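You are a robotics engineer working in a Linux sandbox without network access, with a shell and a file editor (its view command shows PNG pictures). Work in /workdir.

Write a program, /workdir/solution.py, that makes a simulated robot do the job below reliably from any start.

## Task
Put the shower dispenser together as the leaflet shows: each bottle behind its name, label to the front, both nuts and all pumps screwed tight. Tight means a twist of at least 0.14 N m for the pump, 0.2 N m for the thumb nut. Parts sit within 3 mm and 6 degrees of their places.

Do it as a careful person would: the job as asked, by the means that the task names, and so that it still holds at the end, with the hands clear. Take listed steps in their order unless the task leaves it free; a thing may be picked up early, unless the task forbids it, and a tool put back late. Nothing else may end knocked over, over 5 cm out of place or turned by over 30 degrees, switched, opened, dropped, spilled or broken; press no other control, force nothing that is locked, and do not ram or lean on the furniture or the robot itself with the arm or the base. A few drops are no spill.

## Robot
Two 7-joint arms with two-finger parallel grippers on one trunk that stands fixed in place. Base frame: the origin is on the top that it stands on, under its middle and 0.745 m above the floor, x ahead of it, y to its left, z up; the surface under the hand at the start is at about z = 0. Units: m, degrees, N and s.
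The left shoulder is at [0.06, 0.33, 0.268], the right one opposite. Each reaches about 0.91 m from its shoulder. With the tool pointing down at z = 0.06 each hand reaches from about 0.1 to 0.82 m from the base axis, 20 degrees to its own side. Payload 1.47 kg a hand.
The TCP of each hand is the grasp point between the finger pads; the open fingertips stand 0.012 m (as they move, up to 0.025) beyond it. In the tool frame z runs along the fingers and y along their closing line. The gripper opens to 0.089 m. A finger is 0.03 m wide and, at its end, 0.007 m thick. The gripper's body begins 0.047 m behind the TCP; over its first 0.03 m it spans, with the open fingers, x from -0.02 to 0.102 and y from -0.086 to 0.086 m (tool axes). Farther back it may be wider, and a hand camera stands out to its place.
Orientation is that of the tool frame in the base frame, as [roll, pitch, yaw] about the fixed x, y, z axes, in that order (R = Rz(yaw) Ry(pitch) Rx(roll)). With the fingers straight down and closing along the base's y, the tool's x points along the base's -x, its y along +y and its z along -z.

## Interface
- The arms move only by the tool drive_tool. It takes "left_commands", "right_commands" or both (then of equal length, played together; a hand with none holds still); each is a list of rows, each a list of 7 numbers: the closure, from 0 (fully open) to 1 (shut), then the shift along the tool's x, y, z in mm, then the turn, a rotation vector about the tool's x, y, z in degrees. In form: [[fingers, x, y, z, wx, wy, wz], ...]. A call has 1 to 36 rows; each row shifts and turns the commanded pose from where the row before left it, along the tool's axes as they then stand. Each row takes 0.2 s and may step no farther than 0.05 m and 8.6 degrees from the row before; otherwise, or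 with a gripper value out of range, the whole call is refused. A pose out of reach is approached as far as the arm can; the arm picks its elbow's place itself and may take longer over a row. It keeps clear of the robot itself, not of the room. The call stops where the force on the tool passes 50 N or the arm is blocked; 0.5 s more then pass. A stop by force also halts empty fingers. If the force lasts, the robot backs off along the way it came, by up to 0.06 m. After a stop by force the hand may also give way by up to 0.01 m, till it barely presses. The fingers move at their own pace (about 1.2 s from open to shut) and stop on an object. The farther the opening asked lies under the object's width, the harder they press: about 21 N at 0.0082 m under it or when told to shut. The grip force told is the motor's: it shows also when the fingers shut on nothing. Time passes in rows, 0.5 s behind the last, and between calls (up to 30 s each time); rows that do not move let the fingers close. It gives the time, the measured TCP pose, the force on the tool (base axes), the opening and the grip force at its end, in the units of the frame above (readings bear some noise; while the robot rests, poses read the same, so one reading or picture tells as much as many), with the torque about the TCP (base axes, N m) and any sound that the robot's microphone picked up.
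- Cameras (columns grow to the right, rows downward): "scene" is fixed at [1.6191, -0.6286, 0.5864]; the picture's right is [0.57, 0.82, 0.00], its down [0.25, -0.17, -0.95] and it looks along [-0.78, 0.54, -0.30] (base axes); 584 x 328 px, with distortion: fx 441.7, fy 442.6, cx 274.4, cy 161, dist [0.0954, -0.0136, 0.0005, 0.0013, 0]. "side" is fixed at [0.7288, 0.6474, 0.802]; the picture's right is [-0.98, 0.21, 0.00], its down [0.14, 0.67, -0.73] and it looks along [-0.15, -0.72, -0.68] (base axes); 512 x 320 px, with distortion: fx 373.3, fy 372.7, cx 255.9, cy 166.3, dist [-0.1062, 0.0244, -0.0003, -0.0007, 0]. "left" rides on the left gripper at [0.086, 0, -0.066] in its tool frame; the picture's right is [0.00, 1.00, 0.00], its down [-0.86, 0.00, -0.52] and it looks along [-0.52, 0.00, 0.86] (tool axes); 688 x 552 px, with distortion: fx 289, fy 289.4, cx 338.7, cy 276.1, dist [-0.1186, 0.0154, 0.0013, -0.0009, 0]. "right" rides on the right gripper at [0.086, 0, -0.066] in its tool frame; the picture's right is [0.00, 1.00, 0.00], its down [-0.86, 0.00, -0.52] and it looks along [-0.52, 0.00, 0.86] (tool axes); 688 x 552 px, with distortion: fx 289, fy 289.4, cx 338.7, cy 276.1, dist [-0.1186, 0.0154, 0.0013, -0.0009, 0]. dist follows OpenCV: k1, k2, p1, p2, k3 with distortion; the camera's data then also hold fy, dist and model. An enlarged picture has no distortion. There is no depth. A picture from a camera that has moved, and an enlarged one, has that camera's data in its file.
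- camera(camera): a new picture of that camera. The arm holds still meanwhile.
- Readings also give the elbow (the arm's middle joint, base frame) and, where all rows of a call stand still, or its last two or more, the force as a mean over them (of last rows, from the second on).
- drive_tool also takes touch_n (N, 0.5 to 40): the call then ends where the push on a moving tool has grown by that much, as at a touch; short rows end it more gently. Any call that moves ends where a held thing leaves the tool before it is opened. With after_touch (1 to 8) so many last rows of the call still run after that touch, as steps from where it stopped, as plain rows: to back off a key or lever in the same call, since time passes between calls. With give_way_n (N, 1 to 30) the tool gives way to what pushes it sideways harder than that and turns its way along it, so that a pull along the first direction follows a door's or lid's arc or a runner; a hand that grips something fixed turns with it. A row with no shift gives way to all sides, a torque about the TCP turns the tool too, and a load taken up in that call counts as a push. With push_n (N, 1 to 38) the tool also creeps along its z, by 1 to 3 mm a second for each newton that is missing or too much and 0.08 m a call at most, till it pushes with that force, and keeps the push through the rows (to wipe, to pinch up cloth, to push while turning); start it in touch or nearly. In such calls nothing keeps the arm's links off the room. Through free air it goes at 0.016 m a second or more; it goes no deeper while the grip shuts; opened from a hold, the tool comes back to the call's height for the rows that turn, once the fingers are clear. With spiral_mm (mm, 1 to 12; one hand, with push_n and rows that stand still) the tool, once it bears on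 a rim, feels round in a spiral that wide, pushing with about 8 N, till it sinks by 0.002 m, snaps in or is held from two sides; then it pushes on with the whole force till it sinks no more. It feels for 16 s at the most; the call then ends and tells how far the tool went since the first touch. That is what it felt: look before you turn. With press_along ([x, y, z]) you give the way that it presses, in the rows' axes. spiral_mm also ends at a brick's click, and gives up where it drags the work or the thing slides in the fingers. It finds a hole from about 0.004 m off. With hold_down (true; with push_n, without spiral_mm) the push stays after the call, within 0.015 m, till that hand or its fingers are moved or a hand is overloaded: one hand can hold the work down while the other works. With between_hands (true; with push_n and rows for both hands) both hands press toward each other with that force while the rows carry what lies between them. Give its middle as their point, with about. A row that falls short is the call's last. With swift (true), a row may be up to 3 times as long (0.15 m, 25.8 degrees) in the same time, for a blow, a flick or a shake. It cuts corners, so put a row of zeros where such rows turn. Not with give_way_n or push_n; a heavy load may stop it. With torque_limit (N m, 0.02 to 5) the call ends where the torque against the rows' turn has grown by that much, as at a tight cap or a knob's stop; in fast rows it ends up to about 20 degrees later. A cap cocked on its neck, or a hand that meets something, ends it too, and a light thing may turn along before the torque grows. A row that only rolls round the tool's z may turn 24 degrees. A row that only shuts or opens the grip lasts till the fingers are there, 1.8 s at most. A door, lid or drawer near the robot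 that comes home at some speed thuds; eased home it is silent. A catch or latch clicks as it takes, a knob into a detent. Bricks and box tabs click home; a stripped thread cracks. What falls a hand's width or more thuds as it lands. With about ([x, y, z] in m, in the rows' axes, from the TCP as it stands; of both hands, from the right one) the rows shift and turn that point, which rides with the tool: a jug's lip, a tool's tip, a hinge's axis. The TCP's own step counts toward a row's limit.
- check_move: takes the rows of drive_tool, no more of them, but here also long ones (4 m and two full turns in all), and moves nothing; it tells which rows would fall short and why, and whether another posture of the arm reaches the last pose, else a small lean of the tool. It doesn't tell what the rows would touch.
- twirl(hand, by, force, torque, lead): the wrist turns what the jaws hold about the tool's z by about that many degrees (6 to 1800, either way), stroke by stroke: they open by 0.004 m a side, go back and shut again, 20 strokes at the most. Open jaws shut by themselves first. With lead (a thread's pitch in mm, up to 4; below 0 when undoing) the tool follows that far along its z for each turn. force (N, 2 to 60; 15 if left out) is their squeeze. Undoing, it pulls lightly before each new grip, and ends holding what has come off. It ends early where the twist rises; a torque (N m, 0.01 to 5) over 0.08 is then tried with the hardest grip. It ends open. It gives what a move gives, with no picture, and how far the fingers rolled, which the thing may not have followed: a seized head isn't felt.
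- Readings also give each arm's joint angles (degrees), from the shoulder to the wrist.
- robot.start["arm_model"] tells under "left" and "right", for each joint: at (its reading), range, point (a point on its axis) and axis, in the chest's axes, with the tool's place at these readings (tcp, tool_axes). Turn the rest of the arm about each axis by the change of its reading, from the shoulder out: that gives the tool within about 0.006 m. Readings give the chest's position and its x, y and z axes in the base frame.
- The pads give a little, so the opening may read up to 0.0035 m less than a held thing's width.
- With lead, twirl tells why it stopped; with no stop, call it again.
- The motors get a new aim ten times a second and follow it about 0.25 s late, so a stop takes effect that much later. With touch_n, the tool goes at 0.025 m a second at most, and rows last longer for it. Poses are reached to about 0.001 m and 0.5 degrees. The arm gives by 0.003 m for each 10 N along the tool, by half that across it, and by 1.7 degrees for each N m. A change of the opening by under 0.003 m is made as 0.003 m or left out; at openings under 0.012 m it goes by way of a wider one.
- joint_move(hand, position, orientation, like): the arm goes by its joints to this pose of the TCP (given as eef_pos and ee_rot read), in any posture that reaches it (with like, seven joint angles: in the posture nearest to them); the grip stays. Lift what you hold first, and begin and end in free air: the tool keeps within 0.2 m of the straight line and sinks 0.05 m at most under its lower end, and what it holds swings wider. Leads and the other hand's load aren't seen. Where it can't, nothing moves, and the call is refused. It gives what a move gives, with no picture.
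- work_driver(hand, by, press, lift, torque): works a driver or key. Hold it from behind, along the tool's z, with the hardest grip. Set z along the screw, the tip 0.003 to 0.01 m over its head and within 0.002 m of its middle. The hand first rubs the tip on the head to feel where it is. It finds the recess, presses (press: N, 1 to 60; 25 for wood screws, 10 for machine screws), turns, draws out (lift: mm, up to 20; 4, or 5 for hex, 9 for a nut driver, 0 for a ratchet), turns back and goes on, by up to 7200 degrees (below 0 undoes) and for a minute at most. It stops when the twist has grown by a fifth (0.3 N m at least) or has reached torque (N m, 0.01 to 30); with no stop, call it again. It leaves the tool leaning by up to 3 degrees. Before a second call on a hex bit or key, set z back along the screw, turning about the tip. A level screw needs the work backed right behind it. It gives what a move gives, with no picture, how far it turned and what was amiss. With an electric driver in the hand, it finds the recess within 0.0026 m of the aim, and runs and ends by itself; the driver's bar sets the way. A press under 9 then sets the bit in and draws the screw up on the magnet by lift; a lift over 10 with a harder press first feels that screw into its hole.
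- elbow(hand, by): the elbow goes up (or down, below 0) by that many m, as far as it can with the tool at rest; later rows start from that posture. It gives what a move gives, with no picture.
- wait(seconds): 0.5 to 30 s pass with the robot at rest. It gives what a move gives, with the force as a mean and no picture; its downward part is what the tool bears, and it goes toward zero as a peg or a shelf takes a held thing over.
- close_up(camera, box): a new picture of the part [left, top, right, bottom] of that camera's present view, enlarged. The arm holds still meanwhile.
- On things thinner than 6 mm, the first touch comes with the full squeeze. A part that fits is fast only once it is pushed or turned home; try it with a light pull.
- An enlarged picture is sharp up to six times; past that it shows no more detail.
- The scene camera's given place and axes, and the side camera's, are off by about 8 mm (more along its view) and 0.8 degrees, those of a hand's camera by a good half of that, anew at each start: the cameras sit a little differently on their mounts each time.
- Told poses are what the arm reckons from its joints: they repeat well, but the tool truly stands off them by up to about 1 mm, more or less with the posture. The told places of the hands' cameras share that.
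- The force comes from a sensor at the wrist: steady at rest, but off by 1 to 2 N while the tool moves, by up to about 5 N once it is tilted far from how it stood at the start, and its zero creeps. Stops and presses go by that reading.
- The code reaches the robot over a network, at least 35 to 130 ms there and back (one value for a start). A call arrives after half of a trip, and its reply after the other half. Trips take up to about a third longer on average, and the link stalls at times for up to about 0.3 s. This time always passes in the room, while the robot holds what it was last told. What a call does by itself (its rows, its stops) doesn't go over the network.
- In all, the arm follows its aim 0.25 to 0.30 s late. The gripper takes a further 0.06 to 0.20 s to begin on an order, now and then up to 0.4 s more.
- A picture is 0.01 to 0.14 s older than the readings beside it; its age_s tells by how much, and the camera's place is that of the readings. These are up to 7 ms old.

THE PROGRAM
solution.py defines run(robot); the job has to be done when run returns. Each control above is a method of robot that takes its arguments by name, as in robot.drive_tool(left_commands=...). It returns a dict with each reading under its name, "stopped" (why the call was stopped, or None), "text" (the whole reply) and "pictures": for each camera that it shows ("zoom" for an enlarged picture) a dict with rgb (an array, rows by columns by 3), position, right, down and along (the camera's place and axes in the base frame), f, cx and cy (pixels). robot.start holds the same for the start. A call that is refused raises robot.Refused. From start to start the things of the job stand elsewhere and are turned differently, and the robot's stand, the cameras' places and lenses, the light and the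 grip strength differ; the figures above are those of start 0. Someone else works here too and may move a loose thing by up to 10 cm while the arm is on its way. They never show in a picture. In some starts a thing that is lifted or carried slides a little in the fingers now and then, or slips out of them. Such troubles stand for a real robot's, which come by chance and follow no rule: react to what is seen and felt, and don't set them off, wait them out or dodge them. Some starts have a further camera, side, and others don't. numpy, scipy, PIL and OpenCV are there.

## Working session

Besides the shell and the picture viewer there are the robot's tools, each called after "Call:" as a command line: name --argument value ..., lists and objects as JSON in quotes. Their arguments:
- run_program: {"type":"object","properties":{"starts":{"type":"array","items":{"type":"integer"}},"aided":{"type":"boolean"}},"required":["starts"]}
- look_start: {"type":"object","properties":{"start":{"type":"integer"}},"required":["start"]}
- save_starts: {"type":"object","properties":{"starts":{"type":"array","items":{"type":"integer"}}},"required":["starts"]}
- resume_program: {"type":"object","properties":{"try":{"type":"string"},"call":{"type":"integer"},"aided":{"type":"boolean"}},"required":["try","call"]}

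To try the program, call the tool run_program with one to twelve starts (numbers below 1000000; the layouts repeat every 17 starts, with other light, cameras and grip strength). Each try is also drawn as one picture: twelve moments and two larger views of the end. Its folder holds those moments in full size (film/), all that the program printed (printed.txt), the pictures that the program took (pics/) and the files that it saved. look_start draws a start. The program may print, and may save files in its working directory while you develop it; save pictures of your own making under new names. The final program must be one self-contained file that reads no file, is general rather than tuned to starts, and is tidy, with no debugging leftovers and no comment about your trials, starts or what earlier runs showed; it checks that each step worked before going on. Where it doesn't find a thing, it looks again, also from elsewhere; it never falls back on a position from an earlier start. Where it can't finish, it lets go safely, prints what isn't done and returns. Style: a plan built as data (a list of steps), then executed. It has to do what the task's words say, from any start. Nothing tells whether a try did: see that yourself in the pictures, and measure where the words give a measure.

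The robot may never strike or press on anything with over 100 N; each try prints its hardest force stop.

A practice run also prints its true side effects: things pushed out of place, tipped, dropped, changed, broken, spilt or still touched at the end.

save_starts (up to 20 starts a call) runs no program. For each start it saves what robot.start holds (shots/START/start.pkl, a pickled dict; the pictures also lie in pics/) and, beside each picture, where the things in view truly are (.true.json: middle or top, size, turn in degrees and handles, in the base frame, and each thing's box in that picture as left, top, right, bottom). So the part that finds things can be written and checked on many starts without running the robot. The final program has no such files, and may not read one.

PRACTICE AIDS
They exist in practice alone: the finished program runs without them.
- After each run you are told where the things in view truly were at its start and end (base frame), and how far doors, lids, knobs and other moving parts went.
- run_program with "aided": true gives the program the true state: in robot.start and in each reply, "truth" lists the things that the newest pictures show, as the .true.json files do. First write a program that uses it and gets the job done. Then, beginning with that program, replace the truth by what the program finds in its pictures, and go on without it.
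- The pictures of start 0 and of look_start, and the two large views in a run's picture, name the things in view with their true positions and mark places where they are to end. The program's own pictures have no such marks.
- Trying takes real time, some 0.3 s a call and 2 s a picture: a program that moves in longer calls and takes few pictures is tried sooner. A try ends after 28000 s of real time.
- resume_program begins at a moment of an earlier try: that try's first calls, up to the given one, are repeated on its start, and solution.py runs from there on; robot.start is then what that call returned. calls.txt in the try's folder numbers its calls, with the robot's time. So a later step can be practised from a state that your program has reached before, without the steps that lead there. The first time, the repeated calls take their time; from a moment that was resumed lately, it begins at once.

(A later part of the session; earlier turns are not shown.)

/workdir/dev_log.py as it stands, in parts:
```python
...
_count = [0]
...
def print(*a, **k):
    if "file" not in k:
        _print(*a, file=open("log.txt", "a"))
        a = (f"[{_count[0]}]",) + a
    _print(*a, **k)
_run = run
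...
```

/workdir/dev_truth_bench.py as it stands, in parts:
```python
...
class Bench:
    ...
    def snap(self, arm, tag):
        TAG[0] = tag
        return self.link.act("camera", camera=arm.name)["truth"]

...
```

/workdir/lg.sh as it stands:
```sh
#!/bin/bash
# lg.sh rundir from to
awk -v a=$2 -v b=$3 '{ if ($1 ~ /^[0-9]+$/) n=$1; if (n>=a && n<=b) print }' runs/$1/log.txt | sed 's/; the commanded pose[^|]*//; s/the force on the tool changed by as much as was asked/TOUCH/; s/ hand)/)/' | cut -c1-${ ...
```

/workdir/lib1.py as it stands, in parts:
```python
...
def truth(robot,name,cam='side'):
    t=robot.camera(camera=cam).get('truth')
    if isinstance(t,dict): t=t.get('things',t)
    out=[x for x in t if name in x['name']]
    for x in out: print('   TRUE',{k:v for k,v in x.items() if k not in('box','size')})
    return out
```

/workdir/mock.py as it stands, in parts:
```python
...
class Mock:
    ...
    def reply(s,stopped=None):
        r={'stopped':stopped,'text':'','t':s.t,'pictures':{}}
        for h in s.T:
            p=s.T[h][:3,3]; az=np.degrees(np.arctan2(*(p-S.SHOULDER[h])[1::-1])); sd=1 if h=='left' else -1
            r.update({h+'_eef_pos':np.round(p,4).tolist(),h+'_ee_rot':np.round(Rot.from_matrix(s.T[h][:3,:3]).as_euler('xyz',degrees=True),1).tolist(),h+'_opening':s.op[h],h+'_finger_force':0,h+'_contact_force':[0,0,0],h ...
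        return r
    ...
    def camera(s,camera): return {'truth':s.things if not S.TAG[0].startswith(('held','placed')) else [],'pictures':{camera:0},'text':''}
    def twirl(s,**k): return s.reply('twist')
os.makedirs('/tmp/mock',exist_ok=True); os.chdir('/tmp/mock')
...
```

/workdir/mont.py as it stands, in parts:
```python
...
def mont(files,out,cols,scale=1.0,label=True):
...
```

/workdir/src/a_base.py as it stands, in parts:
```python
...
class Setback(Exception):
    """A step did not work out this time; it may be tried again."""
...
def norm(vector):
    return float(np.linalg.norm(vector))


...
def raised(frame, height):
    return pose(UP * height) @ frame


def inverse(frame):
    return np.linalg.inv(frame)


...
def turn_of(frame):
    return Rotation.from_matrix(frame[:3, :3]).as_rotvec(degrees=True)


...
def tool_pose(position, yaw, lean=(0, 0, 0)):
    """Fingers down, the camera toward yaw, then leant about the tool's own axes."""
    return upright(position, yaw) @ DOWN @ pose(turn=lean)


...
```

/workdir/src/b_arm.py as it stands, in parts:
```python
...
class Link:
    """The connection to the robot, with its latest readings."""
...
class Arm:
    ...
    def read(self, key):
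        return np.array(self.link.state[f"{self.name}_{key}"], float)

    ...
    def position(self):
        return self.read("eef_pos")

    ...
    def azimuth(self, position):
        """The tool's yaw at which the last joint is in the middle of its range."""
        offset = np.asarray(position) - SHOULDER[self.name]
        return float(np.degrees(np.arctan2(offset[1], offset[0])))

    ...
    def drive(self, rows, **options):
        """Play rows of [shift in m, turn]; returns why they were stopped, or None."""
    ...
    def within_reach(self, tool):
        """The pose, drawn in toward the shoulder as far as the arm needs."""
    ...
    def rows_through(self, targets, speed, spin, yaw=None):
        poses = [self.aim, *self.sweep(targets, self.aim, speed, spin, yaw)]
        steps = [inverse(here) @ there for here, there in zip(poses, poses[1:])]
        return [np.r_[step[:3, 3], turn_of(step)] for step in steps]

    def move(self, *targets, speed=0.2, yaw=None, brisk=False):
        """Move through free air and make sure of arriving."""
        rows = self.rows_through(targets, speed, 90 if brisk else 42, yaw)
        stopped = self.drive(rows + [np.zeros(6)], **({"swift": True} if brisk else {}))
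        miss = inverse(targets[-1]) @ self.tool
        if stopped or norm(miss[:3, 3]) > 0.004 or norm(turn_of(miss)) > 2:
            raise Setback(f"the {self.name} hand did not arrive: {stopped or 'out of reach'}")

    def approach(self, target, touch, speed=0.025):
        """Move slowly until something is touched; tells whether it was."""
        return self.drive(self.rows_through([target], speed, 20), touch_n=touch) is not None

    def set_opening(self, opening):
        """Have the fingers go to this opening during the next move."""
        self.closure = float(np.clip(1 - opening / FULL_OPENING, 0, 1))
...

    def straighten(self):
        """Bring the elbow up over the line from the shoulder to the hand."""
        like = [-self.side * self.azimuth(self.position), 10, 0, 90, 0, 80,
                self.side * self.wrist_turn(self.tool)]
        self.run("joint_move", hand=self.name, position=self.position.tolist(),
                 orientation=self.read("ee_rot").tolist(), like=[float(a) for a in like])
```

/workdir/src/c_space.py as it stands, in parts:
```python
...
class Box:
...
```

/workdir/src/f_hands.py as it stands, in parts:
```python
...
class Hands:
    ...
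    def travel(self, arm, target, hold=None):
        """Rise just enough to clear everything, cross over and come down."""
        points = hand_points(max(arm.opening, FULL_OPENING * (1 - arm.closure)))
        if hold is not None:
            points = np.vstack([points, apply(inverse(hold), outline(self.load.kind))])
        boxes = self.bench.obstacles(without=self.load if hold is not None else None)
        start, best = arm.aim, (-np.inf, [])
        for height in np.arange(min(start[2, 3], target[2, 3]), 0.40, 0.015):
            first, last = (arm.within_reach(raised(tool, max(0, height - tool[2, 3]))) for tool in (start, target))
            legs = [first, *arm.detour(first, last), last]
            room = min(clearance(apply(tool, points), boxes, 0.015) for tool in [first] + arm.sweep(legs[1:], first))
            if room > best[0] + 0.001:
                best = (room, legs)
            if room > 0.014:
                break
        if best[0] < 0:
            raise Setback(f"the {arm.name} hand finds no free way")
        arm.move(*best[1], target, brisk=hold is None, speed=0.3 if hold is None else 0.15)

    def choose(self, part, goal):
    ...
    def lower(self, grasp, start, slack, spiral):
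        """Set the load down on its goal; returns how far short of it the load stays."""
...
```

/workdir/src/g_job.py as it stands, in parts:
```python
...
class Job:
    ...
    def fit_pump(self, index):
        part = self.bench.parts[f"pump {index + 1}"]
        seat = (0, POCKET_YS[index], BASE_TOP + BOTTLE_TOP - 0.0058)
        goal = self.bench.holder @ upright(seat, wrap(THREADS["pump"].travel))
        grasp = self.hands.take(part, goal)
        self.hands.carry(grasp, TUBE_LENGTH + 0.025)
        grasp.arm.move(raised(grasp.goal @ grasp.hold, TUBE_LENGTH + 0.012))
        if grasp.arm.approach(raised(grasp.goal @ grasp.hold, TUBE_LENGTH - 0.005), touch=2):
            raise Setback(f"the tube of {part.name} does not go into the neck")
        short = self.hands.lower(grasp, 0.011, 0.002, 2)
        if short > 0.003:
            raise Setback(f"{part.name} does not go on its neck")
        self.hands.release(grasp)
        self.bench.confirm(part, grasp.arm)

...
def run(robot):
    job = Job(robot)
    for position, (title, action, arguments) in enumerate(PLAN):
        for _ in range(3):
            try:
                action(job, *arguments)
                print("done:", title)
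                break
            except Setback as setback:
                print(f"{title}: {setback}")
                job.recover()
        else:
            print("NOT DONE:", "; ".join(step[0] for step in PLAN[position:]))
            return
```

View /workdir/runs/017_start4/film.png

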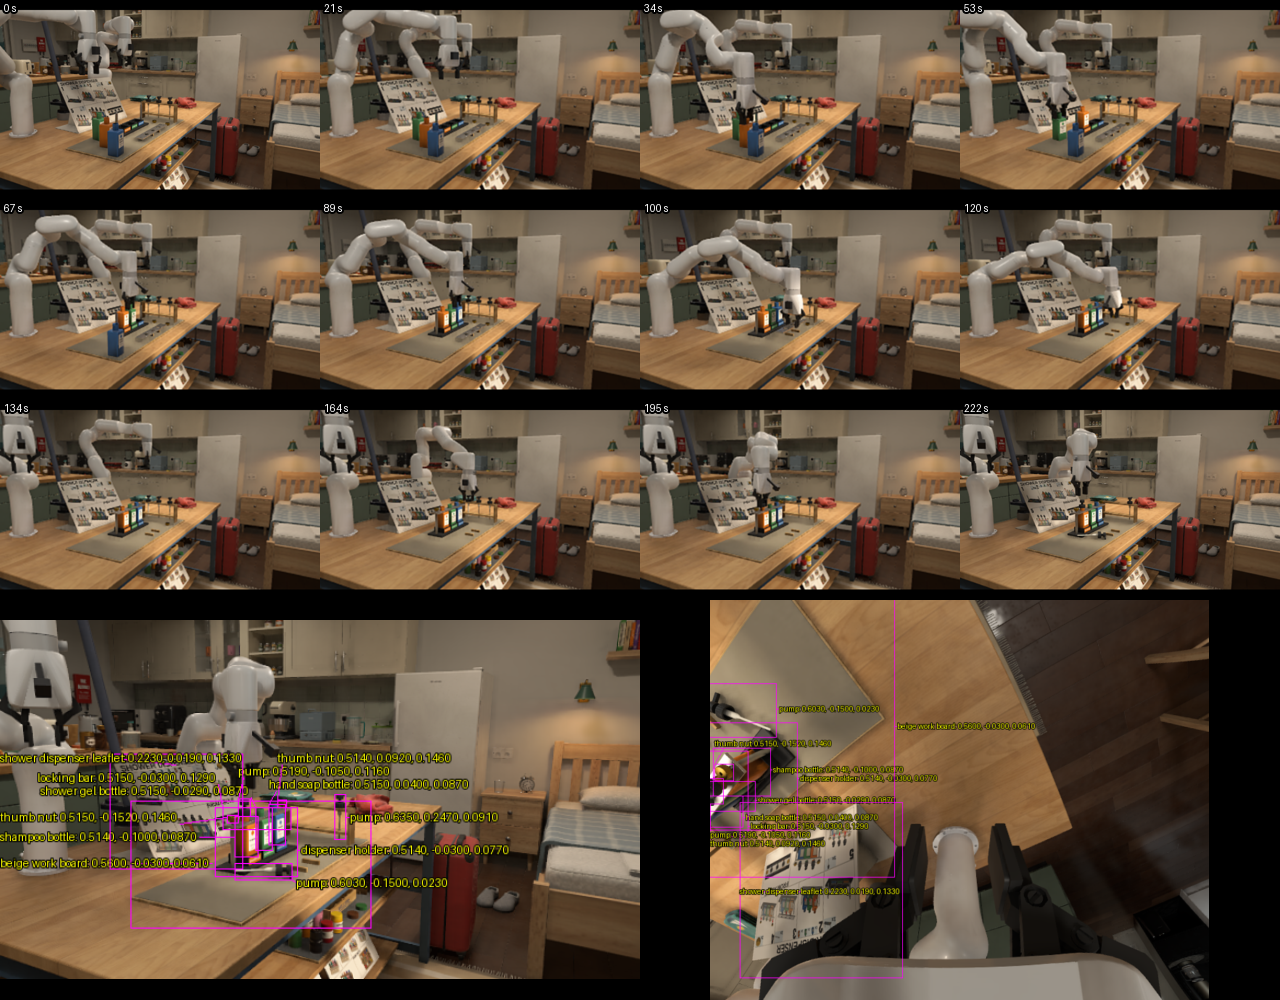

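```bash
cd /workdir && ./lg.sh 017_start1 1 19 220; grep " l drive" runs/017_start1/log.txt | awk 'NR>6 && NR%6==0' | cut -c1-200; cat > dd.py <<'EOF'
import json,glob,numpy as np,cv2,os
def load(run):
    """pictures of a run with tag, truth, readings"""
    run=run if run.startswith('/') else '/workdir/runs/'+run
    fs=[f for f in sorted(glob.glob(run+'/pics/*.png'),key=lambda f:int(os.path.basename(f).split('_')[0])) if not os.path.basename(f).startswith('000_')]
    out=[]
    for f,l in zip(fs,open(run+'/truth.jsonl')):
        d=json.loads(l); d['file']=f; assert d['cams'][0] in f,(f,d['cams']); out.append(d)
    return out
def pic(f):
    d=json.load(open(f[:-4]+'.json')); d['rgb']=cv2.imread(f)[:,:,::-1].copy(); d['file']=f; return d
EOF
python3 - <<'EOF'
import sys; sys.path.insert(0,'/workdir')
from dd import *; from mont import mont
fs=[d['file'] for r in('017_start4','017_start2') for d in load(r) if d['tag'].startswith('held pump')]
print([ [ (t['centre'],t['foot_top_z'],t['tilt'],t['size']) for t in d['truth'] if t['name']=='pump' and t['centre'][2]>.2] for r in('017_start4','017_start2') for d in load(r) if d['tag'].startswith('held pump')])
mont(fs+[d['file'] for d in load('017_start2') if d['tag'].startswith('held lock')],'/workdir/v/a.png',3,0.9)
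EOF
```

```text
1 4 r drive 16 {'swift': 1.0} [0.33, -0.5006, 0.3594] [179.9, 0.0, -32.4] F [0.0, 0.0, -0.2] M [0.0, 0.01, -0.01] op 0.0888 0.1 j [-22, -7, -4, 4] 
2 7 l drive 12 {'swift': 1.0} [0.565, 0.1493, 0.3088] [-179.9, -0.1, 115.3] F [0.3, -0.4, 0.1] M [0.06, 0.06, 0.01] op 0.0888 0.0 j [-7, 30, -7, 140] 
3 camera left survey
4 9 l drive 8 {'swift': 1.0} [0.5645, 0.1491, 0.2485] [-179.8, 0.1, 25.3] F [0.2, -0.2, 0.0] M [0.03, 0.04, 0.0] op 0.0888 0.1 j [-16, 40, -10, 52] 
5 camera left survey
6 11 l drive 8 {'swift': 1.0} [0.5649, 0.1499, 0.3087] [-179.9, 0.0, -64.9] F [0.2, -0.2, 0.1] M [0.02, 0.04, 0.0] op 0.0888 0.1 j [-24, 52, -14, -36] 
7 camera left survey
8 14 l drive 7 {'swift': 1.0} [0.5645, 0.1506, 0.2491] [-179.9, 0.0, -154.5] F [0.1, 0.1, 0.2] M [-0.02, 0.04, -0.01] op 0.0888 0.0 j [-36, 67, -23, -119] 
9 camera left survey
10 17 l drive 13 {'swift': 1.0} [0.3291, 0.5003, 0.3595] [179.9, -0.2, 32.4] F [0.2, -0.1, 0.3] M [0.0, 0.04, -0.01] op 0.0888 0.0 j [-90, 36, 24, -27] 
11 20 r drive 14 {'swift': 1.0} [0.5641, -0.0092, 0.3094] [180.0, 0.1, 167.5] F [-0.1, -0.3, 0.4] M [0.05, -0.02, 0.0] op 0.0888 0.1 j [23, 14, -6, -132] 
12 camera right survey
13 23 r drive 8 {'swift': 1.0} [0.5646, -0.0102, 0.2497] [-179.8, 0.1, 77.2] F [-0.1, -0.3, 0.2] M [0.04, -0.01, 0.0] op 0.0888 0.1 j [31, 2, -1, -44] 
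14 camera right survey
15 25 r drive 8 {'swift': 1.0} [0.5646, -0.0104, 0.3103] [-179.9, -0.2, -12.6] F [-0.3, 0.1, -0.2] M [-0.02, -0.04, 0.0] op 0.0888 0.1 j [39, -9, 4, 43] 
16 camera right survey
17 27 r drive 8 {'swift': 1.0} [0.565, -0.0101, 0.249] [179.8, -0.1, -102.7] F [0.0, 0.0, 0.2] M [-0.01, 0.0, 0.0] op 0.0888 0.1 j [48, -21, 9, 129] 
18 camera right survey
done: survey the bench
19 30 r drive 9 {'swift': 1.0} [0.5598, -0.1878, 0.2147] [-179.8, -0.2, 5.9] F [-0.1, -0.3, -0.1] M [0.04, -0.01, 0.0] op 0.05 0.1 j [28, -13, 3, 8] 
67 111 l drive 2  [0.5149, 0.0696, 0.1758] [179.8, 0.0, -90.0] F [0.2, 0.0, -1.5] M [0.0, 0.03, 0.0] op 0.0436 23.0 j [-95, 117, 26, -79] 
75 122 l drive 8 {'touch_n': 5.0} [0.5543, 0.2712, 0.0377] [180.0, 10.0, -76.3] F [0.3, -0.4, -0.1] M [0.06, 0.06, 0.0] op 0.0424 0.0 j [-118, 124, 34, -89] 
82 134 l drive 1  [0.5161, -0.0554, 0.167] [179.8, 9.7, -40.4] F [0.3, -0.5, 0.0] M [0.06, 0.06, -0.01] op 0.0368 0.1 j [-104, 120, 40, -22] 
90 145 l drive 4  [0.6304, 0.2666, 0.0696] [180.0, 10.1, -89.0] F [0.2, -0.6, -0.5] M [0.09, 0.03, 0.01] op 0.026 23.0 j [-126, 126, 33, -100] 
97 157 l drive 4  [0.5252, 0.1869, 0.2275] [-180.0, 9.9, -17.0] F [0.0, -0.3, 0.0] M [0.03, 0.01, -0.01] op 0.0368 0.1 j [-99, 98, 34, -26] 
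105 171 l drive 15  [0.514, 0.0003, 0.2984] [179.8, -0.1, -6.0] F [0.7, -0.2, -0.4] M [0.02, 0.11, -0.01] op 0.0328 22.4 j [-90, 94, 45, 3] 
112 185 l drive 1  [0.5164, -0.0024, 0.1734] [-179.7, 0.1, -5.9] F [0.2, -0.5, -0.1] M [0.06, 0.04, -0.01] op 0.0444 0.0 j [-88, 100, 52, -2] 
120 196 l drive 10  [0.5601, 0.34, 0.2634] [179.9, 0.2, 90.1] F [0.3, -0.3, -0.3] M [0.04, 0.06, 0.0] op 0.0328 22.6 j [-111, 80, 51, 53] 
127 207 l drive 1  [0.5169, 0.0681, 0.1735] [179.9, 0.3, -6.2] F [0.2, -0.4, 0.2] M [0.06, 0.04, -0.02] op 0.0444 0.1 j [-86, 97, 50, -9] 
135 218 l drive 10  [0.6351, 0.3402, 0.2632] [180.0, 0.3, 89.9] F [0.4, -0.2, -0.3] M [0.03, 0.07, 0.0] op 0.0328 23.1 j [-129, 91, 55, 58] the left upper arm leant on something, up to 16 N
142 229 l drive 1  [0.517, 0.1377, 0.1735] [-179.9, 0.6, -6.4] F [0.2, -0.3, -0.2] M [0.04, 0.04, -0.01] op 0.0444 0.0 j [-86, 93, 47, -16] 
[[([0.521, -0.101, 0.245], [0.175, 0.316], 1, [0.033, 0.048, 0.14])], [([0.526, -0.096, 0.243], [0.172, 0.314], 3, [0.033, 0.048, 0.14])], [([0.522, -0.002, 0.241], [0.171, 0.311], 0, [0.033, 0.048, 0.14])], [([0.522, 0.07, 0.246], [0.175, 0.317], 1, [0.033, 0.048, 0.14])], [([0.523, 0.139, 0.241], [0.171, 0.311], 0, [0.033, 0.048, 0.14])]]
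```

View /workdir/v/a.png

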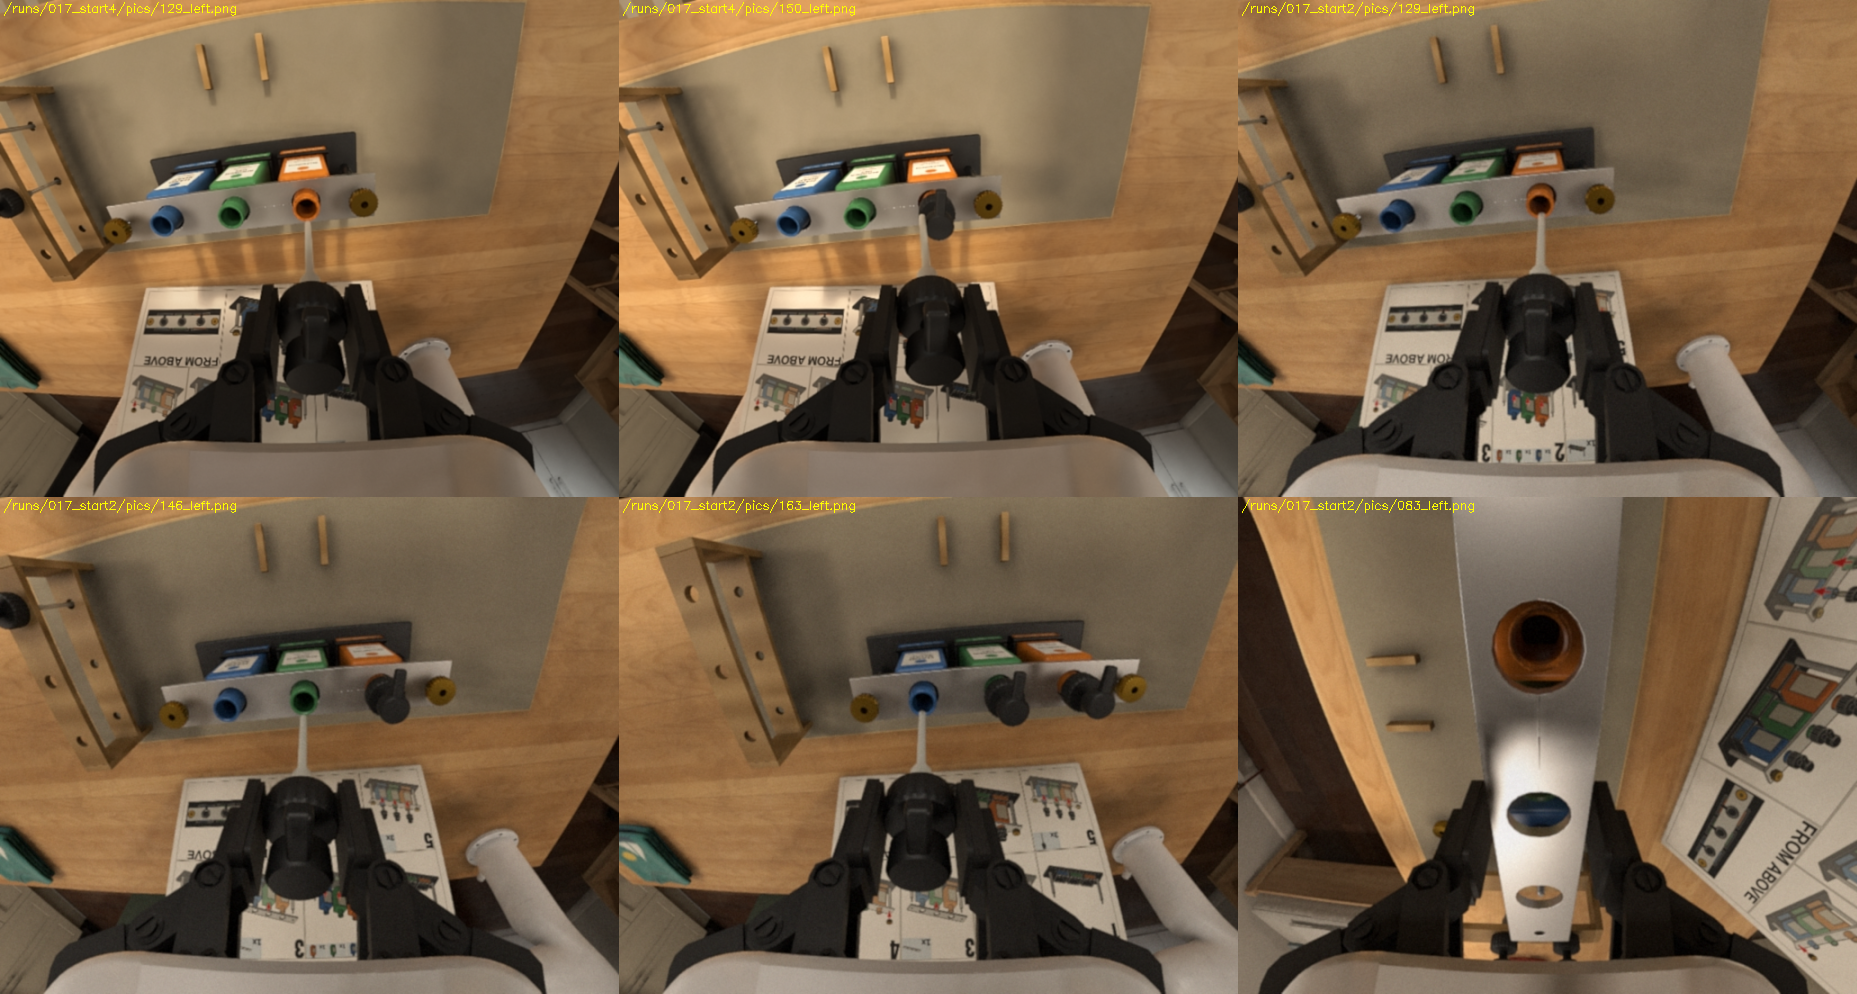

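```bash
cd /workdir && cat > dev_exp1.py <<'EOF'
def run(robot):
    link = Link(robot); L, R = Arm(link, "left"), Arm(link, "right")
    def show(a, tag): print(tag, "t", link.state["t"], a.position, a.read("joint angles").round().astype(int), a.read("elbow"), [x for x in link.state["text"].split("\n") if not x.startswith(("t:", "left_", "right_", "chest", "left joints", "right joints"))])
    for A in (L, R):
        s = A.side
        show(A, "start")
        A.straighten(); show(A, "straighten")
        spot = np.array([0.565, 0.15 * s, 0.30])
        for t in (135, 45, -45, -135):
            A.move(tool_pose(spot, A.azimuth(spot) + t), brisk=True); show(A, "survey")
        A.run("elbow", hand=A.name, by=0.2); show(A, "elbow")
        A.straighten(); show(A, "straighten")
        for t in (135, -135, 135, -135):
            A.move(tool_pose(spot, A.azimuth(spot) + t), brisk=True); show(A, "swing")
        A.move(tool_pose(spot, A.azimuth(spot)), brisk=True); show(A, "mid")
        for p, t in (((0.35, 0.1 * s, 0.32), -90), ((0.6, -0.05 * s, 0.22), 90), ((0.33, 0.5 * s, 0.36), 0), ((0.65, 0.0, 0.22), -90), ((0.33, 0.5 * s, 0.36), 0), ((0.65, 0.0, 0.22), 90)):
            A.move(tool_pose(p, A.azimuth(p) + t), brisk=True); show(A, "go")
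        A.run("elbow", hand=A.name, by=0.2); show(A, "elbow")
        A.move(raised(A.aim, 0.06))
        p = [0.33, 0.5 * s, 0.36]
        A.run("joint_move", hand=A.name, position=p, orientation=[180, 0, A.azimuth(p)], like=[-s * A.azimuth(p), 10, 0, 90, 0, 80, 0]); show(A, "park")
EOF
cat src/a_base.py src/b_arm.py dev_exp1.py > solution.py; python3 - <<'EOF'
import pickle
d=pickle.load(open('/workdir/shots/1/start.pkl','rb'))
for h in ('left','right'):
    print(d['arm_model'][h])
EOF
```

```text
{'at': [-41.74, -14.09, -9.39, 105.01, -2.09, 89.03, 129.07], 'range': [[-175.0, 175.0], [-116.0, 118.0], [-175.0, 175.0], [-3.0, 181.0], [-175.0, 175.0], [-95.0, 178.0], [-175.0, 175.0]], 'point': [[0.06, 0.33, 0.0], [0.06, 0.33, 0.0], [0.0068, 0.2825, 0.2842], [0.0386, 0.3224, 0.2968], [0.2535, 0.5909, 0.3677], [0.2535, 0.5909, 0.3677], [0.3016, 0.6494, 0.2705]], 'axis': [[0.0, 0.0, -1.0], [-0.6658, 0.7461, 0.0], [0.1816, 0.1621, -0.9699], [-0.775, 0.6308, -0.0397], [-0.6317, -0.7749, 0.0192], [-0.7751, 0.6318, -0.0032], [-0.0011, 0.0037, 1.0]], 'slides': [False, False, False, False, False, False, False], 'tcp': [0.3018, 0.6489, 0.1207], 'tool_axes': [[-1.0, 0.002, -0.0011], [0.002, 1.0, -0.0037], [0.0011, -0.0037, -1.0]]}
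{'at': [37.79, -11.45, 1.04, 108.74, 0.21, 82.67, -141.26], 'range': [[-175.0, 175.0], [-116.0, 118.0], [-175.0, 175.0], [-3.0, 181.0], [-175.0, 175.0], [-95.0, 178.0], [-175.0, 175.0]], 'point': [[0.06, -0.33, 0.0], [0.06, -0.33, 0.0], [0.0141, -0.3656, 0.2872], [0.0541, -0.3333, 0.2976], [0.3264, -0.1141, 0.331], [0.3264, -0.1141, 0.331], [0.3857, -0.0665, 0.234]], 'axis': [[0.0, 0.0, 1.0], [-0.6128, 0.7902, 0.0], [-0.1568, -0.1216, 0.9801], [-0.6268, 0.7792, -0.0036], [0.7732, 0.6214, -0.127], [-0.6264, 0.7795, 0.0], [0.0005, 0.0004, -1.0]], 'slides': [False, False, False, False, False, False, False], 'tcp': [0.3858, -0.0664, 0.0842], 'tool_axes': [[-1.0, -0.0008, -0.0005], [-0.0008, 1.0, 0.0004], [0.0005, 0.0004, -1.0]]}
```

Call:
run_program --starts '[1]'

```text
start 1: the program crashed; ended at 38 s after 14 calls; force stops 1, the hardest at 78 N; side effects: none; picture: runs/018_start1/film.png
truly, at the start (base frame, m): shampoo bottle middle [0.56, -0.188, 0.075], turned 96.0 degrees; shower gel bottle middle [0.47, -0.13, 0.075], turned 82.0 degrees; hand soap bottle middle [0.65, -0.246, 0.075], turned 94.0 degrees; locking bar middle [0.655, 0.07, 0.024], turned 90.0 degrees; pump middle [0.635, 0.347, 0.091], turned -180.0 degrees; pump middle [0.56, 0.347, 0.091], turned -180.0 degrees; pump middle [0.485, 0.347, 0.091], turned -180.0 degrees; thumb nut middle [0.631, 0.269, 0.017], turned -164.0 degrees; thumb nut middle [0.553, 0.275, 0.017], turned -91.0 degrees; dispenser holder middle [0.515, 0.07, 0.077], turned 90.0 degrees; shower dispenser leaflet middle [0.271, 0.178, 0.133], turned 98.0 degrees; beige work board middle [0.56, 0.07, 0.061], turned 90.0 degrees
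truly, at the end (base frame, m): shampoo bottle middle [0.56, -0.188, 0.075], turned 96.0 degrees; shower gel bottle middle [0.47, -0.13, 0.075], turned 82.0 degrees; hand soap bottle middle [0.65, -0.246, 0.075], turned 94.0 degrees; locking bar middle [0.655, 0.07, 0.024], turned 90.0 degrees; pump middle [0.635, 0.347, 0.091], turned -180.0 degrees; pump middle [0.56, 0.347, 0.091], turned -180.0 degrees; pump middle [0.485, 0.347, 0.091], turned -180.0 degrees; thumb nut middle [0.631, 0.269, 0.017], turned -164.0 degrees; thumb nut middle [0.553, 0.275, 0.017], turned -91.0 degrees; shower dispenser leaflet middle [0.271, 0.178, 0.133], turned 98.0 degrees; dispenser holder middle [0.515, 0.07, 0.077], turned 90.0 degrees; beige work board middle [0.56, 0.07, 0.061], turned 90.0 degrees
start t 0.0 [0.302  0.649  0.3888] [-42 -14  -9 105  -2  89 129] [0.0388 0.322  0.565 ] []
straighten t 1.0 [0.3019 0.649  0.3887] [-52 -14  -1 105   0  89 127] [0.0481 0.3149 0.5649] []
survey t 5.1 [0.5654 0.1494 0.2996] [-14  14  39  91  -9  78 141] [0.1761 0.325  0.542 ] []
survey t 7.1 [0.5652 0.1503 0.3004] [-26  17  53  91 -14  79  55] [0.1842 0.3419 0.5381] []
survey t 9.3 [0.5654 0.1503 0.2999] [-36  24  70  90 -23  81 -29] [0.2002 0.3709 0.5282] []
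survey t 11.5 [0.5654 0.1503 0.2998] [ -41   38   85   89  -37   88 -110] [0.232  0.4101 0.4982] []
elbow t 13.0 [0.5649 0.1501 0.3006] [ -19   15   44   91  -10   78 -128] [0.1781 0.331  0.5409] ['left hand out of reach, approached as far as the arm can: row 1']
straighten t 14.6 [0.5648 0.1503 0.3008] [  18   11    2   91    0   78 -135] [0.1629 0.2951 0.5449] []
swing t 18.6 [0.5649 0.1498 0.2995] [ 33  12 -15  91   3  78 133] [0.159  0.282  0.5449] []
swing t 22.8 [0.5653 0.1502 0.2993] [  16   12    4   91   -1   78 -134] [0.164  0.296  0.5449] []
swing t 27.0 [0.5646 0.1499 0.2996] [ 36  12 -18  91   4  78 132] [0.158  0.28   0.5451] []
swing t 31.2 [0.5652 0.1504 0.2993] [  14   11    6   91   -1   77 -134] [0.1641 0.2981 0.545 ] []
mid t 33.8 [0.5652 0.1503 0.2986] [26 12 -8 91  2 78 -1] [0.1609 0.2881 0.5448] []
go t 36.2 [0.3498 0.1006 0.3191] [ 38 -21   0 123   0  78 -90] [0.015  0.3659 0.56  ] []
Traceback (most recent call last):
  File "solution.py", line 277, in run
    A.move(tool_pose(p, A.azimuth(p) + t), brisk=True); show(A, "go")
    ~~~~~~^^^^^^^^^^^^^^^^^^^^^^^^^^^^^^^^^^^^^^^^^^^^
  File "solution.py", line 240, in move
    raise Setback(f"the {self.name} hand did not arrive: {stopped or 'out of reach'}")
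<run_path>.Setback: the left hand did not arrive: stopped in row 5 (right hand): the force on the tool passed its limit at 78 N (the readings are from after the stop) (hand on the other arm); the commanded pose is now the measured one
```

```bash
cd /workdir && cat > fk.py <<'EOF'
import pickle,numpy as np
from scipy.spatial.transform import Rotation as Rot
from scipy.optimize import least_squares
M=pickle.load(open('/workdir/shots/1/start.pkl','rb'))['arm_model']
def fk(h,q):
    m=M[h]; T=np.eye(4)
    for p,a,d in zip(m['point'],m['axis'],np.array(q)-m['at']):
        R=Rot.from_rotvec(np.array(a)/np.linalg.norm(a)*np.radians(d)).as_matrix(); X=np.eye(4); X[:3,:3]=R; X[:3,3]=p-R@p; T=T@X
    E=np.eye(4); E[:3,:3]=np.array(m['tool_axes']).T; E[:3,3]=m['tcp']
    T=T@E; T[2,3]+=.268; return T
def ik(h,T,j3,q0):
    def f(x):
        q=np.r_[x[:2],j3,x[2:]]; F=fk(h,q); return np.r_[(F[:3,3]-T[:3,3])*1000,Rot.from_matrix(F[:3,:3].T@T[:3,:3]).as_rotvec(degrees=True)]
    x=least_squares(f,np.delete(q0,2)).x; return np.r_[x[:2],j3,x[2:]]
if __name__=='__main__':
  for q0 in ([0,12,0,91,0,78,0],[0,40,0,130,0,90,0],[0,40,0,70,0,30,0],[0,-20,0,60,0,80,0]):
    q0=np.array(q0,float);T=fk('left',q0)
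    for j3 in (25,45,70):
        q=ik('left',T,j3,q0); d=[fk('left',q0+(q-q0)*s)[:3,3]-T[:3,3] for s in np.linspace(0,1,11)]
        print(T[:3,3].round(2),j3,q.round(),(max(d,key=np.linalg.norm)*1000).round(1))
EOF
python3 fk.py
```

```text
[0.6  0.33 0.29] 25 [-22.  13.  25.  91.  -6.  78.   4.] [-0.1 -0.2 -2.5]
[0.6  0.33 0.29] 45 [-38.  16.  45.  91. -11.  79.   8.] [ -0.4  -1.1 -10.1]
[0.6  0.33 0.29] 70 [-125.  -68.   70.   86.   67.  111.  -39.] [-119.7  -13.8  263.4]
[0.19 0.33 0.02] 25 [-28.  44.  25. 130. -12.  92.  15.] [-5.1  0.3 -0.8]
[0.19 0.33 0.02] 45 [-51.  58.  45. 128. -25.  99.  32.] [-21.6   0.9  -2.1]
[0.19 0.33 0.02] 70 [-83. 111.  70. 122. -47. 134.  73.] [-78.7  -7.1  13.6]
[0.85 0.33 0.27] 25 [-16.  43.  25.  69. -27.  33.  14.] [-0.8 -2.6 -9.1]
[0.85 0.33 0.27] 45 [-27.  49.  45.  67. -48.  39.  23.] [ -3.9 -14.8 -30.9]
[0.85 0.33 0.27] 70 [-36.  60.  70.  65. -74.  50.  30.] [-15.5 -52.3 -76.3]
[0.42 0.33 0.82] 25 [-83. -25.  25.  52.  56.  97. -20.] [-28.7   5.9   5.7]
[0.42 0.33 0.82] 45 [-223.   -0.   45.  -14.  178.  106.    0.] [-63.5  23.6 143.6]
[0.42 0.33 0.82] 70 [-246.   -1.   70.  -14.  176.  106.    0.] [-43.9  26.6 134.5]
```

```bash
cd /workdir && for r in runs/017_*; do echo $r; grep -B1 -h "spiral" $r/log.txt | sed 's/; the commanded pose[^|]*//; s/the force on the tool changed by as much as was asked/TOUCH/' | cut -c1-400 | sed "s/{'push_n.*}//; s/ M \[[^]]*\]//; s/ j \[[^]]*\]//"; grep -h "leant\|thud\|left the tool\|sound" $r/log.txt | cut -c1-20,150-; done; for s in $(seq 0 16); do python3 - <<EOF
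import pickle,numpy as np
d=pickle.load(open('/workdir/shots/$s/start.pkl','rb')); print($s,d['left_eef_pos'],d['right_eef_pos'],d['left_joint angles'][2::4],d['right_joint angles'][2::4],d['left_ee_rot'][2],d['right_ee_rot'][2],d['pictures']['left']['rgb'].shape,round(d['pictures']['left']['f']),round(d['pictures']['right']['f']))
EOF
done
```

```text
runs/017_start1
94 151 l drive 6 {'touch_n': 3.0} [0.5165, 0.1906, 0.1736] [179.7, 10.2, -17.1] F [-0.5, -0.5, 0.1] op 0.026 23.0 stopped in row 5 (left hand): TOUCH
95 155 l drive 3  [0.5152, 0.19, 0.1681] [-180.0, 9.9, -17.0] F [1.2, -0.2, 0.6] op 0.026 23.1 the left tool went since the first touch: [-0.0016, -0.0005, -0.0055] | stopped in row 3 (left hand): it sank and bears again, or is held from two sides
--
110 177 l drive 6 {'touch_n': 3.0} [0.5151, 0.0001, 0.1792] [-179.9, 0.2, -5.9] F [0.3, -0.2, 0.2] op 0.0328 23.1 stopped in row 5 (left hand): TOUCH
111 184 l drive 3  [0.5164, -0.0024, 0.1735] [-179.7, 0.1, -5.9] F [0.3, -0.5, 0.4] op 0.0328 22.7 the left tool went since the first touch: [0.0012, -0.0027, -0.0056] | stopped in row 3 (left hand): it sank and bears again, or is held from two sides
62 103 l drive 9 {'t -88] the left upper arm leant on something, up to 13 N
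63 105 l drive 1  [0t upper arm leant on something, up to 12 N
64 106 l drive 4  [0 upper arm leant on something, up to 9 N
132 212 l drive 2  [per arm leant on something, up to 5 N
133 214 l drive 8 {'54] the left upper arm leant on something, up to 17 N
134 215 l drive 1  [ upper arm leant on something, up to 16 N
135 218 l drive 10  upper arm leant on something, up to 16 N
runs/017_start15
68 114 l drive 13 {'touch_n': 3.0} [0.4571, -0.0109, 0.1628] [179.7, 0.2, -45.0] F [-0.2, 0.0, -0.9] op 0.0439 27.4 stopped in row 7 (left hand): TOUCH
69 118 l drive 3  [0.4561, -0.0106, 0.1491] [180.0, 0.0, -45.0] F [-0.7, 0.3, 0.5] op 0.0439 27.4 the left tool went since the first touch: [-0.0007, 0.0004, -0.0131] | stopped in row 3 (left hand): it sank and bears again, or is held from two sides
--
82 137 l drive 6 {'touch_n': 3.0} [0.5422, -0.0975, 0.1699] [-180.0, 0.4, -41.6] F [0.0, 1.2, -0.3] op 0.0247 28.3 stopped in row 5 (left hand): TOUCH
83 143 l drive 3  [0.5423, -0.0971, 0.1647] [-180.0, -0.3, -41.6] F [0.3, 0.6, 1.0] op 0.0247 28.2 the left tool went since the first touch: [-0.0002, 0.0002, -0.0001] | stopped in row 3 (left hand): it sank and bears again, or is held from two sides
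--
96 160 l drive 6 {'touch_n': 3.0} [0.3702, 0.0749, 0.1693] [-179.9, 0.2, -39.4] F [-0.2, -0.1, -0.3] op 0.0247 27.9 stopped in row 5 (left hand): TOUCH
97 163 l drive 3  [0.3695, 0.0752, 0.1639] [-179.9, 0.4, -39.4] F [0.4, 0.3, 0.6] op 0.0247 27.9 the left tool went since the first touch: [-0.0007, 0.0005, -0.0055] | stopped in row 3 (left hand): it sank and bears again, or is held from two sides
runs/017_start2
runs/017_start3
80 130 r drive 6 {'touch_n': 3.0} [0.5174, -0.1513, 0.1719] [-179.9, 10.0, 21.5] F [0.3, -0.3, 0.6] op 0.0251 27.7 stopped in row 5 (right hand): TOUCH
81 133 r drive 3  [0.5173, -0.1518, 0.1665] [180.0, 10.3, 21.5] F [1.1, -0.2, 0.8] op 0.0251 27.8 the right tool went since the first touch: [-0.0003, -0.0008, -0.0055] | stopped in row 3 (right hand): it sank and bears again, or is held from two sides
--
95 153 l drive 7 {'touch_n': 3.0} [0.5144, 0.0917, 0.1688] [180.0, 0.0, -27.8] F [-0.3, 0.4, -0.1] op 0.0261 27.4 stopped in row 6 (left hand): TOUCH
96 159 l drive 3  [0.5139, 0.0916, 0.1639] [-180.0, -0.5, -28.0] F [0.3, 0.0, 0.6] op 0.0261 27.7 the left tool went since the first touch: [-0.0002, 0.0001, 0.0] | stopped in row 3 (left hand): it sank and bears again, or is held from two sides
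runs/017_start4
94 150 l drive 6 {'touch_n': 3.0} [0.5147, 0.092, 0.1695] [179.8, -0.2, -27.4] F [-0.3, 0.8, -0.5] op 0.0252 27.5 stopped in row 5 (left hand): TOUCH
95 156 l drive 3  [0.5143, 0.0927, 0.1641] [179.8, 0.0, -27.2] F [-0.1, 1.3, 0.6] op 0.0252 28.1 the left tool went since the first touch: [0.0001, 0.0, -0.0001] | stopped in row 3 (left hand): it sank and bears again, or is held from two sides
--
110 178 l drive 6 {'touch_n': 3.0} [0.5155, -0.101, 0.1749] [179.8, -0.1, -5.9] F [-0.2, 0.0, 0.5] op 0.0328 28.0 stopped in row 4 (left hand): TOUCH
111 195 l drive 3  [0.5148, -0.1, 0.1749] [179.9, 0.2, -6.4] F [0.7, -0.2, 2.9] op 0.0328 27.9 the left tool went since the first touch: [-0.0009, 0.0011, 0.0001]
runs/017_start5
81 131 l drive 6 {'touch_n': 3.0} [0.5151, -0.0524, 0.1694] [-180.0, 0.1, -39.7] F [0.4, -0.2, -0.4] op 0.0248 24.3 stopped in row 4 (left hand): TOUCH
82 137 l drive 3  [0.5148, -0.0521, 0.165] [180.0, -0.6, -40.3] F [0.7, -0.3, 0.3] op 0.0248 24.8 the left tool went since the first touch: [-0.0002, 0.0002, 0.0] | stopped in row 3 (left hand): it sank and bears again, or is held from two sides
0 [0.3522, 0.1728, 0.3381] [0.4146, -0.2058, 0.3134] [-24.6, -138.2] [-46.8, -138.6] -179.9 180.0 (552, 688, 3) 289 289
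1 [0.302, 0.649, 0.3888] [0.3858, -0.0664, 0.3522] [-9.4, 129.1] [1.0, -141.3] 179.9 -180.0 (552, 688, 3) 289 289
2 [0.3759, 0.2701, 0.3244] [0.3166, -0.0488, 0.3837] [-20.9, -157.2] [5.5, -134.0] -180.0 180.0 (552, 688, 3) 289 289
3 [0.3569, 0.1602, 0.3782] [0.3652, -0.1417, 0.3926] [-22.5, -139.4] [-23.8, -138.5] 179.8 179.9 (552, 688, 3) 289 289
4 [0.3464, 0.183, 0.3629] [0.4085, -0.2174, 0.3305] [-17.7, -142.6] [-44.7, -139.1] -179.9 180.0 (552, 688, 3) 289 289
5 [0.3657, 0.2838, 0.3234] [0.382, -0.0859, 0.31] [-42.8, -133.5] [-6.8, -141.2] -179.9 180.0 (552, 688, 3) 289 289
6 [0.3635, 0.1464, 0.3688] [0.5498, -0.3303, 0.3572] [-15.7, -142.2] [-80.3, -153.8] -179.9 -180.0 (552, 688, 3) 289 289
7 [0.3928, 0.2459, 0.2941] [0.3826, -0.0842, 0.3666] [-40.4, -142.8] [-6.0, -141.4] -179.9 180.0 (552, 688, 3) 289 289
8 [0.2628, 0.6757, 0.3383] [0.3475, -0.1797, 0.3427] [-29.8, 128.7] [-24.4, -138.2] -179.9 180.0 (552, 688, 3) 289 289
9 [0.3385, 0.1971, 0.3689] [0.3807, -0.0917, 0.3377] [-24.7, -137.8] [-7.8, -141.4] 180.0 -180.0 (552, 688, 3) 289 289
10 [0.3673, 0.1356, 0.3603] [0.352, -0.1715, 0.4017] [-16.1, -141.4] [-25.1, -137.9] 180.0 -180.0 (552, 688, 3) 289 289
11 [0.3317, 0.6238, 0.3789] [0.3793, -0.0979, 0.3142] [-15.4, 136.3] [-10.3, -141.2] 179.9 -180.0 (552, 688, 3) 289 289
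12 [0.4122, 0.2117, 0.3129] [0.5498, -0.33, 0.3125] [-18.0, -154.9] [-81.5, -153.0] 179.9 179.9 (552, 688, 3) 289 289
13 [0.4366, 0.6829, 0.3208] [0.3579, -0.1589, 0.3919] [2.9, 137.1] [-25.1, -137.8] -180.0 180.0 (552, 688, 3) 289 289
14 [0.3543, 0.1668, 0.393] [0.425, -0.1827, 0.3029] [-26.0, -137.2] [-48.5, -139.5] -180.0 -179.9 (552, 688, 3) 289 289
15 [0.3608, 0.1525, 0.3681] [0.3786, -0.5733, 0.292] [-13.9, -143.3] [7.9, 140.7] 180.0 180.0 (552, 688, 3) 289 289
16 [0.365, 0.1416, 0.37] [0.3469, -0.1804, 0.3654] [-21.7, -139.3] [-24.7, -137.8] 179.9 -180.0 (552, 688, 3) 289 289
```

```bash
cd /workdir && python3 - <<'EOF'
s=open('src/b_arm.py').read()
old=s[s.index("    def move("):s.index("    def approach(")]
new='''    def move(self, *targets, speed=0.2, yaw=None, brisk=False):
        """Move through free air and make sure of arriving."""
        rows = self.rows_through(targets, speed, 90 if brisk else 42, yaw)
        stopped = self.drive(rows + [np.zeros(6)] * (2 if brisk else 1), **({"swift": True} if brisk else {}))
        if not stopped and not self.stands_at(targets[-1]):
            stopped = self.drive([np.zeros(6)] * 3)
        if stopped or not self.stands_at(targets[-1]):
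            raise Setback(f"the {self.name} hand did not arrive: {stopped or 'it falls short'}")

    def stands_at(self, target):
        miss = inverse(target) @ self.tool
        return norm(miss[:3, 3]) < 0.003 and norm(turn_of(miss)) < 2

'''
s=s.replace(old,new)
old=s[s.index("    def straighten("):]
new='''    def straighten(self):
        """Bring a strayed elbow back up over the line from the shoulder to the hand."""
        joints = self.read("joint angles")
        if abs(joints[2]) < 25:
            return
        if self.position[2] < 0.27:
            self.move(self.within_reach(raised(self.aim, 0.27 - self.position[2])))
        like = [-self.side * self.azimuth(self.position), 10, 0, 90, 0, 80,
                self.side * (self.yaw - self.azimuth(self.position))]
        self.run("joint_move", hand=self.name, position=self.position.tolist(),
                 orientation=self.read("ee_rot").tolist(), like=[float(angle) for angle in like])
'''
s=s.replace(old,new)
open('src/b_arm.py','w').write(s)
s=open('src/f_hands.py').read()
s=s.replace('''        arm.move(*best[1], target, brisk=hold is None, speed=0.3 if hold is None else 0.15)
''','''        if hold is not None:
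            arm.move(*best[1], target, speed=0.15)
            return
        arm.move(*best[1], brisk=True, speed=0.3)
        arm.straighten()
        if not arm.stands_at(target):
            arm.move(target)
''')
s=s.replace('''        start, best = arm.aim, (-np.inf, [])
''','''        boxes += [Box(other.tool, (-0.07, -0.1, -0.5), (0.12, 0.1, 0.03)) for other in self.arms if other is not arm]
        start, best = arm.aim, (-np.inf, [])
''')
open('src/f_hands.py','w').write(s)
s=open('src/g_job.py').read()
s=s.replace('''        short = self.hands.lower(grasp, 0.011, 0.002, 2)''','''        grasp.arm.move(raised(grasp.goal @ grasp.hold, 0.04), speed=0.08)
        self.bench.snap(grasp.arm, "inserted " + part.name)
        short = self.hands.lower(grasp, 0.011, 0.002, 4)''')
s=s.replace("for _ in range(3):","for _ in range(1):")
open('src/g_job.py','w').write(s)
s=open('dev_log.py').read()
s=s.replace('''        a = (f"[{_count[0]}]",) + a
''','''        if str(a[0]).startswith(("done:", "   placed")) or (str(a[0]).startswith("   hover") and "moved 0." in str(a[-1])) or (str(a[0]).startswith("   held") and np.abs(a[2]).max() < 2 and a[-1] < 2):
            return
        a = (f"[{_count[0]}]",) + a
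''')
open('dev_log.py','w').write(s)
s=open('mock.py').read()
s=s.replace("    def twirl(","    def joint_move(s,**k): return s.reply()\n    def twirl(")
open('mock.py','w').write(s)
EOF
cat src/a_base.py src/b_arm.py src/c_space.py dev_truth_bench.py src/f_hands.py src/g_job.py dev_noscrew.py dev_log.py > solution.py && python3 mock.py 7 8 10 11 12 13 14 | grep -v "hover\|done:\|spare"
```

```text
=== start 7
[155] real time 1 cpu 2
sim time 209.2999999999977
=== start 8
[311] real time 1 cpu 3
sim time 210.19999999999766
=== start 10
[467] real time 1 cpu 4
sim time 213.39999999999753
=== start 11
[622] real time 1 cpu 5
sim time 208.49999999999773
=== start 12
[779] real time 2 cpu 7
sim time 216.89999999999745
=== start 13
[934] real time 1 cpu 8
sim time 211.4999999999976
=== start 14
[1090] real time 1 cpu 9
sim time 208.19999999999777
```

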